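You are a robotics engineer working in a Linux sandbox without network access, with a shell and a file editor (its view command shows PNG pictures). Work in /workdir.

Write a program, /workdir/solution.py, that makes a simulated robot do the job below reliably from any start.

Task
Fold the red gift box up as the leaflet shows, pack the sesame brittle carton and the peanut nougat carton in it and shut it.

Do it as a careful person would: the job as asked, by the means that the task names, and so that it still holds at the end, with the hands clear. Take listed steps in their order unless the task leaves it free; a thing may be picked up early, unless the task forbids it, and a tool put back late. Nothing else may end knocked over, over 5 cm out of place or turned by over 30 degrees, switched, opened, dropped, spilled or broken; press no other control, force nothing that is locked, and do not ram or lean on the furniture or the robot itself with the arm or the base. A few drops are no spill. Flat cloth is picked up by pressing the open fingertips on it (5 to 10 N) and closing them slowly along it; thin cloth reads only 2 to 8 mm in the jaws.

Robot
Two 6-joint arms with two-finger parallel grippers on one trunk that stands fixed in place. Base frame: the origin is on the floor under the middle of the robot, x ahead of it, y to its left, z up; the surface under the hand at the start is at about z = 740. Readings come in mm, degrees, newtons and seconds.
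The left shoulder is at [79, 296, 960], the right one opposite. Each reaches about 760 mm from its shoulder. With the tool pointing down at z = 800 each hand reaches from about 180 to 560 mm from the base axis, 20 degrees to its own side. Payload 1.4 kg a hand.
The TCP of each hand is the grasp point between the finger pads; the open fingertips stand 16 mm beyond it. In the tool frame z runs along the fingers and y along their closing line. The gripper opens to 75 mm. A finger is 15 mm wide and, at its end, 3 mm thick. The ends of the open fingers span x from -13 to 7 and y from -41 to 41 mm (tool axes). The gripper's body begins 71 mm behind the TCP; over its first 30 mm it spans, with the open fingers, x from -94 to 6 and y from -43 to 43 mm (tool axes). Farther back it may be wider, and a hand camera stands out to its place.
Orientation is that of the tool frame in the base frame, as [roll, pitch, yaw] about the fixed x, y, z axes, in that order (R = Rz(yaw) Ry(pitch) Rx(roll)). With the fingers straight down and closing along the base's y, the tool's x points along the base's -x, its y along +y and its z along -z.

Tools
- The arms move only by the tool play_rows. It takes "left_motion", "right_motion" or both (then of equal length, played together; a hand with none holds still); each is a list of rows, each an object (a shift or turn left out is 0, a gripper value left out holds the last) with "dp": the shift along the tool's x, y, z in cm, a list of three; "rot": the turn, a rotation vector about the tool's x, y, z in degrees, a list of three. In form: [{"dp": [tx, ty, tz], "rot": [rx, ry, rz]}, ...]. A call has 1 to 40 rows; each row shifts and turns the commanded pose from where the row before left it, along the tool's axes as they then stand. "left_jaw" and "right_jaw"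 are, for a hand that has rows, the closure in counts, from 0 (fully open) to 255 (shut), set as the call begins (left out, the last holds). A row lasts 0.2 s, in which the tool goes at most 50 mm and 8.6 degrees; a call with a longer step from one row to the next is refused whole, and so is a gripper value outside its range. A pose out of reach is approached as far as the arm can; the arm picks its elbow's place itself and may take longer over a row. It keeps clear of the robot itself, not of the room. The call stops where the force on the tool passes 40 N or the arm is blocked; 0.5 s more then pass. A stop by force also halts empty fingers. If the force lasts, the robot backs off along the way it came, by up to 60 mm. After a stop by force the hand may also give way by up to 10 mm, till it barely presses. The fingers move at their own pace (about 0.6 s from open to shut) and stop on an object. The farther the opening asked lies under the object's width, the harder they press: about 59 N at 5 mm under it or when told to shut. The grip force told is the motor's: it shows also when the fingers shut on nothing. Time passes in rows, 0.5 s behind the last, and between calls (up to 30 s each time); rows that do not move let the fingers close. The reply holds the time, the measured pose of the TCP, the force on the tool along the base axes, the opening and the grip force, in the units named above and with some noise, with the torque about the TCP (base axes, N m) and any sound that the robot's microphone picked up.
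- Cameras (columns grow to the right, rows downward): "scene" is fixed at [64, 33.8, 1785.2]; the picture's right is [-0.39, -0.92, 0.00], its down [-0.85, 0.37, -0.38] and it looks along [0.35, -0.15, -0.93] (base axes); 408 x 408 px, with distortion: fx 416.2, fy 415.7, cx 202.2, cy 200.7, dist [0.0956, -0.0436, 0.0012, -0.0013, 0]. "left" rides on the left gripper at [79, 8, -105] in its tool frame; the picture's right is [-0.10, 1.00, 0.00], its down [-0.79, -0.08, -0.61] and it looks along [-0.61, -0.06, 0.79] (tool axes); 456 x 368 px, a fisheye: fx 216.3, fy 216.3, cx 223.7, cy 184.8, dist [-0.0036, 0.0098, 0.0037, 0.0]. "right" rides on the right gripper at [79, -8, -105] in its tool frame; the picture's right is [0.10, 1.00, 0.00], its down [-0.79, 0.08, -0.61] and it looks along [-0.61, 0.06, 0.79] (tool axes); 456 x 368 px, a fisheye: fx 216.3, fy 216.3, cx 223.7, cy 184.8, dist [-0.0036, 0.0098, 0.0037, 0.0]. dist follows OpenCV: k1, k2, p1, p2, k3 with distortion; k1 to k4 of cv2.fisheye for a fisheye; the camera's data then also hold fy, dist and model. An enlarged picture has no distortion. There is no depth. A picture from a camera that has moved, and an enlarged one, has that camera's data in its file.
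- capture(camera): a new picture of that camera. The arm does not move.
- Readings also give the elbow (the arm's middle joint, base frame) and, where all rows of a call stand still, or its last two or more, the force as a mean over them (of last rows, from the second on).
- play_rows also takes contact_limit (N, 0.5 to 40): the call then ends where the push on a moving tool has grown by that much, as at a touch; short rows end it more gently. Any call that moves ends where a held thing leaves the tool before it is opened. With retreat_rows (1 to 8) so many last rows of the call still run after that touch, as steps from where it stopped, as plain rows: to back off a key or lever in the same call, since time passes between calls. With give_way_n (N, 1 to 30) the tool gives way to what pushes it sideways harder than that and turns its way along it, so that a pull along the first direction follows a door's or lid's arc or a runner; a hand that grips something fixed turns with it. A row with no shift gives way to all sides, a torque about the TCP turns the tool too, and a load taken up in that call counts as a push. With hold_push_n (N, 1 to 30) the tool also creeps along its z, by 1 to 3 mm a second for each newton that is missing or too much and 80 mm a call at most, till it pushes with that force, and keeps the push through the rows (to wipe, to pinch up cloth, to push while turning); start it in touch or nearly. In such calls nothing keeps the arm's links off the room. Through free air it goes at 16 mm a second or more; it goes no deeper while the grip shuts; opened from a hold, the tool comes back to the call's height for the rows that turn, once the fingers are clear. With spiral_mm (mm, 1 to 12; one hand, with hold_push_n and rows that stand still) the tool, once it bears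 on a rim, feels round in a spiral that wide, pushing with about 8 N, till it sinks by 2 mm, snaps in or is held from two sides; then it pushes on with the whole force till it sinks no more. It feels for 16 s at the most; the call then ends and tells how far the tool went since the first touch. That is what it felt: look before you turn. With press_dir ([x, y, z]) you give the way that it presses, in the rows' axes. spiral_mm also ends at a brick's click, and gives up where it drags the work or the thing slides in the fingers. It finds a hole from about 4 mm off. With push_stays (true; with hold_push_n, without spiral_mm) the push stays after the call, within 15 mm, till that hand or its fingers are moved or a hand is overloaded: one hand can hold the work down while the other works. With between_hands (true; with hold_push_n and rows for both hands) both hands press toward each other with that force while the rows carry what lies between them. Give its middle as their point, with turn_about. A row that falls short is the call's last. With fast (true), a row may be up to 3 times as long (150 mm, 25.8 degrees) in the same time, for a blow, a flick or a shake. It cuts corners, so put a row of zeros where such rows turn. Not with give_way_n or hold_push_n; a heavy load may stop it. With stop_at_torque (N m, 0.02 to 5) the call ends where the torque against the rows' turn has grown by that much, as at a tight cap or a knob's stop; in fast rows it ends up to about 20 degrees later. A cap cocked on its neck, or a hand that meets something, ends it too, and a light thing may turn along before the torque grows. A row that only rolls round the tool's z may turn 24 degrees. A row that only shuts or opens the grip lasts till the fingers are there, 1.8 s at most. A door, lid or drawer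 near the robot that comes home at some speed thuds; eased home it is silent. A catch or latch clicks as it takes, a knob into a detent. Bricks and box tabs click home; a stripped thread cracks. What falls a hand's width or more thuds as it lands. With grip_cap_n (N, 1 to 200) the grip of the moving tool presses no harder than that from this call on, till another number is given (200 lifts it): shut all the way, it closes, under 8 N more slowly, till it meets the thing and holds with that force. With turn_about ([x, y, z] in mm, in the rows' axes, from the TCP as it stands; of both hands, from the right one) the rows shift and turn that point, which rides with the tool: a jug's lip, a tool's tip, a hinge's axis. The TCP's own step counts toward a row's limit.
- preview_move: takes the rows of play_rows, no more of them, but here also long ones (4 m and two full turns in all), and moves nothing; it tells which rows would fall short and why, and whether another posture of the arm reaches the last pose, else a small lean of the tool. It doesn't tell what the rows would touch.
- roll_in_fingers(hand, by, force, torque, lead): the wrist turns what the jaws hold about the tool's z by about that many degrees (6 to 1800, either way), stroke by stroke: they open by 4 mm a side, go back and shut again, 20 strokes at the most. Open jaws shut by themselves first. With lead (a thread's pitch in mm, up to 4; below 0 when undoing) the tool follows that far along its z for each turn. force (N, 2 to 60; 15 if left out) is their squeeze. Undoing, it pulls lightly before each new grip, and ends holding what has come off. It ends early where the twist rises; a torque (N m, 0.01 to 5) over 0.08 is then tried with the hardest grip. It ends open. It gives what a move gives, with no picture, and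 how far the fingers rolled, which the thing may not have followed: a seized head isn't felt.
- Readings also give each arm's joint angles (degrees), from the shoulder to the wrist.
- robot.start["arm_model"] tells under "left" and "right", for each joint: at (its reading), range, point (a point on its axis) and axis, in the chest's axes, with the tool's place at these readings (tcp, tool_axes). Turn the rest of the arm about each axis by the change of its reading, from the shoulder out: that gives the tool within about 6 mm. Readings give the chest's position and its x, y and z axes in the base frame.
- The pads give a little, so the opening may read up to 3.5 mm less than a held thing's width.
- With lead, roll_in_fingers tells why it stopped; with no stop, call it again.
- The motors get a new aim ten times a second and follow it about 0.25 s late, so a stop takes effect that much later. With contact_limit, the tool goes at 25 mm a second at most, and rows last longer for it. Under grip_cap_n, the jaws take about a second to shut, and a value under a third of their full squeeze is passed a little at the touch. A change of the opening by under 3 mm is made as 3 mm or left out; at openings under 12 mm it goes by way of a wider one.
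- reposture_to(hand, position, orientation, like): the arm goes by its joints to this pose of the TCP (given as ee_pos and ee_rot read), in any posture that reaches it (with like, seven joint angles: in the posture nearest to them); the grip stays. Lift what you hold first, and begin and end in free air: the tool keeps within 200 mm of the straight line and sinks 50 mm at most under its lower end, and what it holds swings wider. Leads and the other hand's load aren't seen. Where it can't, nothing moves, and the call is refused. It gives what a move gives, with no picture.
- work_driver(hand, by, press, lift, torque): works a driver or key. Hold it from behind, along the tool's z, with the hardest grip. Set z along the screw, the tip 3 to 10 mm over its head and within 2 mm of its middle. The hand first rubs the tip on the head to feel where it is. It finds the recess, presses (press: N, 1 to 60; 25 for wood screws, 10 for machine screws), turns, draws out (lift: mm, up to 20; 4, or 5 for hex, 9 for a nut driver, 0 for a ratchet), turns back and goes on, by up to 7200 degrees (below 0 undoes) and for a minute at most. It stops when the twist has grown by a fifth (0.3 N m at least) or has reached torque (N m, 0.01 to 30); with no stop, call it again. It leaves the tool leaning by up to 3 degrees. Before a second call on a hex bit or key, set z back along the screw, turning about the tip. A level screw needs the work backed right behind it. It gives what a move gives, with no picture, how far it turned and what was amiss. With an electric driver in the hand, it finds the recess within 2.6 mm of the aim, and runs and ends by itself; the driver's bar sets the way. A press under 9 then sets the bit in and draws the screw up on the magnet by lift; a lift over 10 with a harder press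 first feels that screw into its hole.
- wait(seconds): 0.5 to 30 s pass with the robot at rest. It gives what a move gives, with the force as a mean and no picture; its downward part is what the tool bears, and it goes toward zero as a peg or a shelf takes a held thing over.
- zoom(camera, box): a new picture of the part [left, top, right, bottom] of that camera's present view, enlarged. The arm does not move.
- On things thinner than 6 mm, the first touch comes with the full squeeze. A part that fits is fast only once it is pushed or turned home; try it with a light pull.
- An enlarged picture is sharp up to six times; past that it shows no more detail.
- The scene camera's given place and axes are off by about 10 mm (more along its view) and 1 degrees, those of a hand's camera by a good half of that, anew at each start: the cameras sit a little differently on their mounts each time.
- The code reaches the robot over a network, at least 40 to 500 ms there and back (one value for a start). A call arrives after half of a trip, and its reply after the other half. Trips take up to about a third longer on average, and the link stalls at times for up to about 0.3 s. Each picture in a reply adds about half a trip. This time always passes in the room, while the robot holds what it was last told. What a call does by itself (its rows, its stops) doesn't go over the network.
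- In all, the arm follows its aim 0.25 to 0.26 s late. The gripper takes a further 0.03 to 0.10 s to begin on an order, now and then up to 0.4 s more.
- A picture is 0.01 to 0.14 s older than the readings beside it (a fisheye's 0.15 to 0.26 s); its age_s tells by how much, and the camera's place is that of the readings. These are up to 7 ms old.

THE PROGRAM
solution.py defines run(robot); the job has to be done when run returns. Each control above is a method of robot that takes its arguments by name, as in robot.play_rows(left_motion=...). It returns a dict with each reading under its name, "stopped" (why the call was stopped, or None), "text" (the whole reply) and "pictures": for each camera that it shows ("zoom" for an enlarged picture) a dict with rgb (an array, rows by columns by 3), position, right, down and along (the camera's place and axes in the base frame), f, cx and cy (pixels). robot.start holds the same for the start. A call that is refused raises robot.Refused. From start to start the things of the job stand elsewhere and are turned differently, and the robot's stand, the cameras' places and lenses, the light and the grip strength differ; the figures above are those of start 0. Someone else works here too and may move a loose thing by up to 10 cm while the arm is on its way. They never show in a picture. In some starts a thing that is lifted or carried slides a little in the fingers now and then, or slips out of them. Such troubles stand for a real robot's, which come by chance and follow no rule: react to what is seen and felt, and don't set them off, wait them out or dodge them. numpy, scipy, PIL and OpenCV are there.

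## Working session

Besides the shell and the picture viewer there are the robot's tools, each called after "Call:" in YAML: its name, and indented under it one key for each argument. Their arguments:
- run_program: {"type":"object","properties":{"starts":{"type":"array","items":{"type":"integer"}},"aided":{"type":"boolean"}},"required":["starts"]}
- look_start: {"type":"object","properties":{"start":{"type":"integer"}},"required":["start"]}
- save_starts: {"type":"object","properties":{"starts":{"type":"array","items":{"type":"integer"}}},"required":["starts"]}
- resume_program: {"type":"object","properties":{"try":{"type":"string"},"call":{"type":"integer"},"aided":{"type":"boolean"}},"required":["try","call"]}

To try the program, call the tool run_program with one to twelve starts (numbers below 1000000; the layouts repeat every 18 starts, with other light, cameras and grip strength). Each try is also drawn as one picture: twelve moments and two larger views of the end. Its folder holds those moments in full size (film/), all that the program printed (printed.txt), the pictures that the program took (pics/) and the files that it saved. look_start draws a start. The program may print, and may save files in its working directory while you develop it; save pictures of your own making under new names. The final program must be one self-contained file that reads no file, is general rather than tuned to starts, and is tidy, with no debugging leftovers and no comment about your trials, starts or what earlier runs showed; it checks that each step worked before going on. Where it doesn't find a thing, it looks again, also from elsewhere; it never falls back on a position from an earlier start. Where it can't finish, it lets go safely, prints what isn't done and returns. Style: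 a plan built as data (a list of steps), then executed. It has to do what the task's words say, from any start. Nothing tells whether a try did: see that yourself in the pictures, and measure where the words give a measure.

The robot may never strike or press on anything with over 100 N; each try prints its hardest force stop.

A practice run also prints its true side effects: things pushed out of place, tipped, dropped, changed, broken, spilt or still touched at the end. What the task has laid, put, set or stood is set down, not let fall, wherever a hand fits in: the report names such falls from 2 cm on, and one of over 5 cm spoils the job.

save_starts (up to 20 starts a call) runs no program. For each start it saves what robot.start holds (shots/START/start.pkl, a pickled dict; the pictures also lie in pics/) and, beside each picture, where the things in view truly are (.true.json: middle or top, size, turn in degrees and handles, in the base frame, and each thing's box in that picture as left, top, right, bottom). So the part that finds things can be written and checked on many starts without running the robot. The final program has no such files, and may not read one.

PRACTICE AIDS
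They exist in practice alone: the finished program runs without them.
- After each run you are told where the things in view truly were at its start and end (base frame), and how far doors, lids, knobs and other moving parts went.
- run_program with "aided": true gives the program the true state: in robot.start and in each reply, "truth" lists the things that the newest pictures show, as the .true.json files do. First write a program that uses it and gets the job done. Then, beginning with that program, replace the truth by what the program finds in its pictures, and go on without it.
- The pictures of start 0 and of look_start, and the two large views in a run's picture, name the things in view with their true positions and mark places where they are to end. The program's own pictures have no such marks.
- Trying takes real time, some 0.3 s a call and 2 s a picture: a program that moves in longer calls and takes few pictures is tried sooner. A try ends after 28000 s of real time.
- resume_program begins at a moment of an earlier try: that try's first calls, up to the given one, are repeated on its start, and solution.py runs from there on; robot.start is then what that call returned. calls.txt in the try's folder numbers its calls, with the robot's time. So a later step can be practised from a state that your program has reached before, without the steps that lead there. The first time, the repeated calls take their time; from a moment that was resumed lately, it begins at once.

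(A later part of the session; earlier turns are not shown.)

```bash
cd /workdir; cat src/d_arm.py src/e_belief.py src/f_rig.py; cat build.py
```

```text
# ---------------------------------------------------------------- the arms

TIP = np.array([1.0, 0.0, 16.0])                            # end of the shut fingers, in the tool frame
STIFFNESS = np.radians([80, 80, 80, 10, 10, 10]) * 1000     # N mm for each degree that a joint trails
STICTION = np.array([0.28, 0.85, 0.45, 0.52, 0.57, 0.42])   # degrees by which a moving joint trails
BACKLASH = np.array([0.18, 0.05, 0.03, 0.08, 0.06, 0.04])
SAG = np.array([0.0, 0.054, 0.138, 0.2, 0.6, 0.0]) / 1000   # degrees unseen by the motor, for each N mm
# What a start changes: joint offsets, shift and tilt of the arm's base, shift and tilt of the camera.
ARM_ERROR = vec(np.zeros(9), -0.15, -0.9, np.zeros(7))
ARM_SPREAD = vec(1, 1, 1, 4, 1.5, 2.5, [15] * 3, 0.3, 0.3, 0.1, [8] * 3, [0.6] * 3)


class Arm:
    """One arm's kinematics, as its motors read them and as they truly are."""
    JOINTS = [0, 1, 3, 4, 5, 6]

    def __init__(self, model, chest, axes):
        axes = np.array(axes, float).T
        self.zero = np.array(model['at'])[self.JOINTS]
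        self.limits = np.array(model['range'])[self.JOINTS] + [1.0, -1.0]
        self.points = np.array(model['point'])[self.JOINTS] @ axes.T + chest
        self.axes = unit(np.array(model['axis'])[self.JOINTS] @ axes.T)
        self.tcp = axes @ model['tcp'] + chest
        self.tcp_rot = matrix(rotvec(axes @ np.array(model['tool_axes']).T))
        self.error = ARM_ERROR.copy()

    def chain(self, q):
        """The tool's place and axes, and a point and the axis of each joint."""
        rot, shift, points, axes = np.eye(3), np.zeros(3), [], []
        for axis, point, angle in zip(self.axes, self.points, q - self.zero):
            points.append(rot @ point + shift)
            axes.append(rot @ axis)
            step = turn(axis, angle)
            rot, shift = rot @ step, shift + rot @ (point - step @ point)
        return rot @ self.tcp + shift, rot @ self.tcp_rot, np.array(points), np.array(axes)

    def sag(self, q):
        p, rot, points, axes = self.chain(q)
        masses = [((points[1] + points[2]) / 2, 1.3, 2), ((points[2] + points[3]) / 2, 1.0, 3), (points[4], 0.45, 4),
                  (points[5], 0.4, 5), (p + rot @ vec(-22, 0, -111), 0.85, 6)]
        torque = np.zeros(6)
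        for centre, mass, joints in masses:
            torque[:joints] -= 9.81 * mass * np.cross(axes[:joints], centre - points[:joints])[:, 2]
        return SAG * torque

    def base(self):
        rot = matrix(self.error[9:12])
        return rot, self.points[0] - rot @ self.points[0] + self.error[6:9]

    def true_chain(self, q, lead=0.0):
        """Like chain, but in truth, for readings q of joints that last moved the way of lead."""
        p, rot, points, axes = self.chain(q + self.error[:6] + self.sag(q) - BACKLASH * lead)
        tilt, shift = self.base()
        return tilt @ p + shift, tilt @ rot, points @ tilt.T + shift, axes @ tilt.T

    def solve(self, p, rot, point, q):
        """The readings, searched from q, at which a point of the tool truly is at p and the tool has these axes.

        At a joint's limit the axes may be a little off. None if the pose is out of reach.
        """
        tilt, shift = self.base()
        p, rot, bias = tilt.T @ (p - shift), tilt.T @ rot, self.error[:6] + self.sag(q)
        for lever in [200] * 25 + [15] * 10:
            at, now, points, axes = self.chain(q + bias)
            at = at + now @ point
            miss = vec(p - at, lever * np.radians(rotvec(rot @ now.T)))
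            jac = np.vstack([np.cross(axes, at - points).T, lever * axes.T])
            free = np.ones(6, bool)
            for _ in range(2):
                step = np.linalg.solve((jac * free).T @ (jac * free) + lever / 8 * np.eye(6), (jac * free).T @ miss)
                free &= np.where(step > 0, q < self.limits[:, 1], q > self.limits[:, 0])
            q = np.clip(q + np.degrees(step * min(1, 0.4 / (np.abs(step).max() + 1e-9))), *self.limits.T)
            if np.abs(miss).max() < 0.05:
                break
        if np.linalg.norm(miss[:3]) < 2 and np.degrees(np.linalg.norm(miss[3:]) / lever) < 12:
            return np.clip(q + bias - self.error[:6] - self.sag(q), *self.limits.T)
        return None

    def room(self, q):
        """Degrees to the nearest joint limit."""
        return np.minimum(q - self.limits[:, 0], self.limits[:, 1] - q).min()


# ---------------------------------------------------------------- what the pictures have shown so far

class Belief:
    """A Kalman filter over the errors of the arms and cameras, the box's place and the angle of each crease."""
    ARM = {'left': slice(0, 18), 'right': slice(18, 36)}
    SCENE, BOX, ANGLES = slice(36, 42), slice(42, 45), slice(45, 45 + len(FOLDS))

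    def __init__(self, arms):
        self.arms = arms
        self.mean = vec(ARM_ERROR, ARM_ERROR, np.zeros(9 + len(FOLDS)))
        self.cov = np.diag(vec(ARM_SPREAD, ARM_SPREAD, [15] * 3, [1.2] * 3, 50, 50, 20, [0.3] * len(FOLDS)) ** 2)
        for hand in HANDS:
            arms[hand].error = self.mean[self.ARM[hand]]

    @property
    def origin(self):
        return vec(self.mean[self.BOX][:2], TABLE)

    @property
    def yaw(self):
        return self.mean[self.BOX][2]

    @property
    def shape(self):
        return Shape(self.mean[self.ANGLES])

    def angle(self, fold):
        return self.mean[self.ANGLES][FOLDS.index(fold)]

    def doubt(self, fold):
        i = self.ANGLES.start + FOLDS.index(fold)
        return np.sqrt(self.cov[i, i])

    def to_box(self, point):
        return (point - self.origin) @ turn(UP, self.yaw)

    def to_room(self, point):
        return point @ turn(UP, self.yaw).T + self.origin

    def assume(self, fold, angle, spread):
        """Forgets a crease's angle and takes this one."""
        i = self.ANGLES.start + FOLDS.index(fold)
        self.cov[i, :] = self.cov[:, i] = 0
        self.mean[i], self.cov[i, i] = angle, spread ** 2

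    def loosen(self, mm, degrees, creases=0.0):
        """The box may have been shifted and turned, and its creases bent, by about so much."""
        self.cov[self.BOX, self.BOX] += np.diag([mm, mm, degrees]) ** 2
        self.cov[self.ANGLES, self.ANGLES] += creases ** 2 * np.eye(len(FOLDS))

    def camera(self, shot):
        """A shot's camera in the room: place, axes, and how these shift and turn with the state."""
        jac = np.zeros((6, len(self.mean)))
        if shot.camera == 'scene':
            error = self.mean[self.SCENE]
            jac[:, self.SCENE] = np.eye(6)
            return shot.mount[0] + error[:3], matrix(error[3:]) @ shot.mount[1], jac
        arm = self.arms[shot.camera]
        p, rot, points, axes = arm.true_chain(shot.q, shot.lead)
        given = rot @ shot.mount[1]
        place = p + rot @ shot.mount[0] + given @ arm.error[12:15]
        part = jac[:, self.ARM[shot.camera]]
        part[:3, :6], part[3:, :6] = np.radians(np.cross(axes, place - points)).T, axes.T
        part[:3, 6:9] = part[3:, 9:12] = np.eye(3)
        part[:3, 9:12] = np.radians(np.cross(np.eye(3), place - points[0])).T
        part[:3, 12:15] = part[3:, 15:18] = given
        return place, given @ matrix(arm.error[15:18]), jac

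    def set_view(self, shot, local=np.zeros(6)):
        """Puts the shot's camera into the box frame and tells how it moves there with the state."""
        place, rot, jac = self.camera(shot)
        jac[:2, self.BOX.start:self.BOX.start + 2] = -np.eye(2)
        jac[:, self.BOX.start + 2] = -vec(np.radians(np.cross(UP, place - self.origin)), UP)
        back = turn(UP, -self.yaw)
        shot.place, shot.rot = self.to_box(place) + local[:3], matrix(local[3:]) @ back @ rot
        return np.vstack([back @ jac[:3], back @ jac[3:]])

    def fit(self, shot):
        """Lays the blank's outline on the picture's and learns from it; returns the share of it that matched."""
        size = len(self.mean)
        before = vec(self.mean, np.zeros(6))
        prior = np.diag(vec(np.zeros(size), [shot.play] * 3, [shot.play / 4] * 3) ** 2)
        prior[:size, :size] = self.cov
        firmness = np.linalg.inv(prior)
        state, share = before.copy(), 0.0
        for widen in (3, 2.5, 1.8, 1.2, 0.7, 0.4, 0.2, 0.1):
            moves = np.c_[self.set_view(shot, state[size:]), np.eye(6)]
            shape = self.shape
            points, panel, pixels, normals, weight = outline_points(shot, shape)
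            if len(points) < 10:
                share = 0.0
                break
            pull = np.stack([((shot.project(points + 0.1 * e) - pixels) * normals).sum(1) * 10 for e in np.eye(3)], 1)
            jac = -np.c_[pull, np.radians(np.cross(points - shot.place, pull))] @ moves
            swing = np.cross(shape.axis[None], points[:, None] - shape.pivot[None])
            jac[:, self.ANGLES] = np.radians(np.einsum('nkj,nj->nk', swing, pull)) * CARRIED[panel]
            reach = np.minimum(widen * np.sqrt(((jac @ prior) * jac).sum(1)), 12 * widen) + 2.5
            miss = find_edges(shot, pixels, normals, reach)
            found = np.isfinite(miss)
            miss, step = np.where(found, miss, 0), np.zeros(len(state))
            for scale in (2, 3, 4, 5, 5):
                trust = found * weight / ((1 + ((miss - jac @ step) * scale / reach) ** 2) * (0.6 + reach / 6)) ** 2
                gained = firmness + jac.T @ (jac * trust[:, None])
                step = np.linalg.solve(gained, jac.T @ (trust * miss) - firmness @ (state - before))
            state += step
            self.mean[:] = state[:size]
            shot.matched = np.bincount(panel, found & (np.abs(miss - jac @ step) < 1), len(NAMES))
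            shot.sought = np.bincount(panel, minlength=len(NAMES))
            share = shot.matched.sum() / len(points)
        if share < 0.45:
            self.mean[:] = before[:size]
            self.set_view(shot)
        else:
            self.set_view(shot, state[size:])
            self.cov = np.linalg.inv(gained)[:size, :size]
        return share

    def finger_ray(self, shot, point):
        """The way from a hand's camera to a point of its tool, in the camera's axes."""
        error = self.arms[shot.camera].error
        return unit(((point - shot.mount[0]) @ shot.mount[1] - error[12:15]) @ matrix(error[15:18]))

    def learn_finger(self, shot, point, pixel):
        """Learns from where a known point of the tool shows in its own camera."""
        columns = np.arange(12, 18) + self.ARM[shot.camera].start
        before = self.mean.copy()
        for _ in range(3):
            expected = shot.lens(self.finger_ray(shot, point))
            jac = np.zeros((2, len(self.mean)))
            for i in columns:
                self.mean[i] += 0.01
                jac[:, i] = (shot.lens(self.finger_ray(shot, point)) - expected) / 0.01
                self.mean[i] -= 0.01
            gain = self.cov @ jac.T @ np.linalg.inv(jac @ self.cov @ jac.T + (shot.focal[0] / 800) ** 2 * np.eye(2))
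            self.mean[:] = before + gain @ (pixel - expected + jac @ (self.mean - before))
        self.cov -= gain @ jac @ self.cov


# ---------------------------------------------------------------- moving and looking

FINGER_END = np.array([6.0, 2.0, 15.5])      # as the hand's camera sees it; y counts from the finger's inner face


def aim(at, heading, lean=(0, 0), force=(0, 0, 0), point=TIP):
    """A waypoint: the tool's point is at this place and pushes with this force, the tool standing as tool() says."""
    return vec(at, heading, lean, force, point)


def aim_axes(at, rot, force=(0, 0, 0), point=TIP):
    """Like aim, for a tool whose axes are given."""
    back = -rot[:, 2]
    lean = unit(back[:2]) * np.degrees(np.arccos(np.clip(back[2], -1, 1)))
    upright = matrix([lean[1], -lean[0], 0]) @ rot
    return aim(at, np.degrees(np.arctan2(upright[1, 0], upright[0, 0])), lean, force, point)


def lowest(heading, lean=(0, 0), opening=0.0):
    """The point of the fingers' ends that comes down on the table first."""
    down = np.clip(-tool(heading, *lean)[2] * 20, -1, 1)
    return TIP + [5 * down[0], (2 + opening / 2) * down[1], 0]


class Rig:
    """The robot, moved along waypoints of its fingertips' true places."""

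    def __init__(self, robot):
        self.robot, self.reading = robot, robot.start
        chest, axes = np.array(self.reading['chest position']), self.reading['chest axes']
        self.arms = {hand: Arm(self.reading['arm_model'][hand], chest, axes) for hand in HANDS}
        self.belief = Belief(self.arms)
        self.sent, self.planned, self.force, self.lead, self.mount = {}, {}, {}, {}, {}
        for hand in HANDS:
            self.take_over(hand)
            view, (p, rot) = View(self.reading['pictures'][hand]), self.sent[hand]
            self.mount[hand] = (view.place - p) @ rot, rot.T @ view.rot
        view = View(self.reading['pictures']['scene'])
        self.mount['scene'] = view.place, view.rot

    def call(self, control, **arguments):
        reply = getattr(self.robot, control)(**arguments)
        if 'clock' in reply:
            self.reading = reply
        return reply

    def joints(self, hand):
        return np.array(self.reading[hand + '_joint angles'])[Arm.JOINTS]

    def take_over(self, hand):
        """Goes on from where the hand is read to be."""
        rot = Rotation.from_euler('xyz', self.reading[hand + '_ee_rot'], degrees=True).as_matrix()
        self.sent[hand] = np.array(self.reading[hand + '_ee_pos'], float), rot
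        self.planned[hand], self.force[hand], self.lead[hand] = self.joints(hand), np.zeros(3), np.zeros(6)

    def start_afresh(self, stopped):
        """After a call that fell short: makes the robot's aim and ours the same again."""
        for hand in HANDS:
            if not stopped:
                try:
                    self.call('reposture_to', hand=hand, position=self.reading[hand + '_ee_pos'],
                              orientation=self.reading[hand + '_ee_rot'], like=self.reading[hand + '_joint angles'])
                except self.robot.Refused:
                    pass
            self.take_over(hand)

    def tip(self, hand, point=TIP):
        """Where a point of the tool truly is, in the room."""
        p, rot, _, _ = self.arms[hand].true_chain(self.joints(hand), self.lead[hand])
        return p + rot @ point

    def natural(self, hand, at):
        """The heading at which this hand's wrist is not rolled."""
        x, y = self.arms[hand].points[0][:2] - at[:2]
        return np.degrees(np.arctan2(y, x)) % 360

    def present(self, hand, point=TIP):
        """The waypoint, in the room, that the hand was last sent to."""
        p, rot, _, _ = self.arms[hand].true_chain(self.planned[hand])
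        return aim_axes(p + rot @ point, rot, self.force[hand], point)

    def on_box(self, waypoint):
        """Turns a waypoint of the box frame into one of the room."""
        spin = turn(UP, self.belief.yaw)
        at, heading, lean, force, point = np.split(waypoint, [3, 4, 6, 9])
        return aim(self.belief.to_room(at), heading + self.belief.yaw, spin[:2, :2] @ lean, spin @ force, point)

    def posture(self, hand, waypoint, near=None):
        near = vec(30, 30, 90, 50, 90, 0) if near is None else near
        return self.arms[hand].solve(waypoint[:3], tool(*waypoint[3:6]), waypoint[9:], near)

    def row(self, hand, waypoint):
        """The row that brings the hand to a waypoint, allowing for its soft and sticking joints."""
        arm = self.arms[hand]
        q = self.posture(hand, waypoint, self.planned[hand])
        if q is None:
            raise GiveUp(f'the {hand} hand cannot reach {np.round(waypoint[:6])}')
        self.lead[hand] = np.clip(self.lead[hand] + (q - self.planned[hand]) / 0.1, -1, 1)
        self.planned[hand], self.force[hand] = q, waypoint[6:9]
        p, rot, points, axes = arm.chain(q)
        torque = np.cross(axes, p + rot @ waypoint[9:] - points) @ waypoint[6:9]
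        q = q + torque / STIFFNESS + (STICTION + BACKLASH) * self.lead[hand]
        p, rot, _, _ = arm.chain(np.clip(q, *arm.limits.T))
        (last_p, last_rot), self.sent[hand] = self.sent[hand], (p, rot)
        return {'dp': ((p - last_p) @ last_rot / 10).tolist(), 'rot': rotvec(last_rot.T @ rot).tolist()}

    def move(self, paths, speed=120, rest=0, jaws=None, **options):
        """Moves each hand of paths through its waypoints (in the room), the hands keeping step."""
        plans = {hand: [self.present(hand, path[0][9:])] + [w.copy() for w in path] for hand, path in paths.items()}
        stages = max(map(len, plans.values()))
        for hand, plan in plans.items():
            plan += [plan[-1]] * (stages - len(plan))
            for w in plan:
                w[3] = self.natural(hand, w) + wrap(w[3] - self.natural(hand, w))
        kept = [dict(d) for d in (self.sent, self.planned, self.force, self.lead)]
        rows = {hand: [] for hand in plans}
        try:
            for k in range(1, stages):
                changes = [np.split(plan[k] - plan[k - 1], [3, 6, 9]) for plan in plans.values()]
                count = max(max(np.linalg.norm(shift) * 5 / speed, np.linalg.norm(spin) / min(6, speed / 8),
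                                np.linalg.norm(force) / 2, 1) for shift, spin, force, _ in changes)
                for t in np.linspace(0, 1, int(np.ceil(count)) + 1)[1:]:
                    for hand, plan in plans.items():
                        rows[hand].append(self.row(hand, plan[k - 1] + t * (plan[k] - plan[k - 1])))
        except GiveUp:
            self.sent, self.planned, self.force, self.lead = kept
            raise
        for hand, opening in (jaws or {}).items():
            options[hand + '_jaw'] = int(round(255 * (1 - opening / 75)))
        total = len(next(iter(rows.values()))) + rest
        for first in range(0, total, 40):
            motions = {hand + '_motion': (r + [{}] * rest)[first:first + 40] for hand, r in rows.items()}
            reply = self.call('play_rows', **motions, **options)
            if reply['stopped'] or 'out of reach' in reply['text']:
                self.start_afresh(bool(reply['stopped']))
                return False
        return True

    def go(self, left=None, right=None, **options):
        """Like move, with waypoints of the box frame."""
        paths = {'left': left, 'right': right}
        return self.move({hand: [self.on_box(w) for w in path] for hand, path in paths.items() if path}, **options)

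    def jaws(self, cap=200, **openings):
        self.move({hand: [self.present(hand)] for hand in openings}, jaws=openings, rest=4, grip_cap_n=cap)

    def shot(self, camera, box=None):
        """A new picture, or an enlarged part of one, with what is needed to place its camera."""
        if box is None:
            shot = View(self.call('capture', camera=camera)['pictures'][camera])
        else:
            shot = View(self.call('zoom', camera=camera, box=[int(v) for v in box])['pictures']['zoom'])
        shot.camera, shot.mount, shot.play = camera, self.mount[camera], 0.3
        if camera in HANDS:
            shot.q, shot.lead = self.joints(camera), self.lead[camera]
            shot.play = 0.5 + 0.15 * np.linalg.norm(self.force[camera])
        return shot

    def learn_fingers(self, hand, whole):
        """Finds the ends of the open fingers in their camera; returns how many it found."""
        found = 0
        for side in (-1, 1):
            point = (FINGER_END + [0, self.reading[hand + '_opening'] / 2, 0]) * [1, side, 1]
            middle = whole.lens(self.belief.finger_ray(whole, point))
            close = self.shot(hand, vec(middle - [38, 34], middle + [38, 34]))
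            ends = [close.lens(self.belief.finger_ray(close, point + [ahead, 0, 0])) for ahead in (0, 1)]
            pixel = finger_end(close, unit(ends[1] - ends[0]))
            if pixel is not None and np.linalg.norm(pixel - ends[0]) < close.focal[0] / 7:
                self.belief.learn_finger(close, point, pixel)
                found += 1
        return found


import sys,glob,base64,zlib
# build.py EXPERIMENT [checkpoint.pkl]
s=''.join(open(f).read() for f in sorted(glob.glob('/workdir/src/[a-y]_*.py')))
if sys.argv[1]=='final': s+=open('/workdir/src/z_run.py').read()
else:
    s+=open('/workdir/dev/dev.py').read()
    s+='STATE=%r\n'%(base64.b64encode(zlib.compress(open(sys.argv[2],'rb').read())) if len(sys.argv)>2 else None)
    s+=open('/workdir/dev/%s.py'%sys.argv[1]).read()
compile(s,'solution.py','exec');open('/workdir/solution.py','w').write(s)
```

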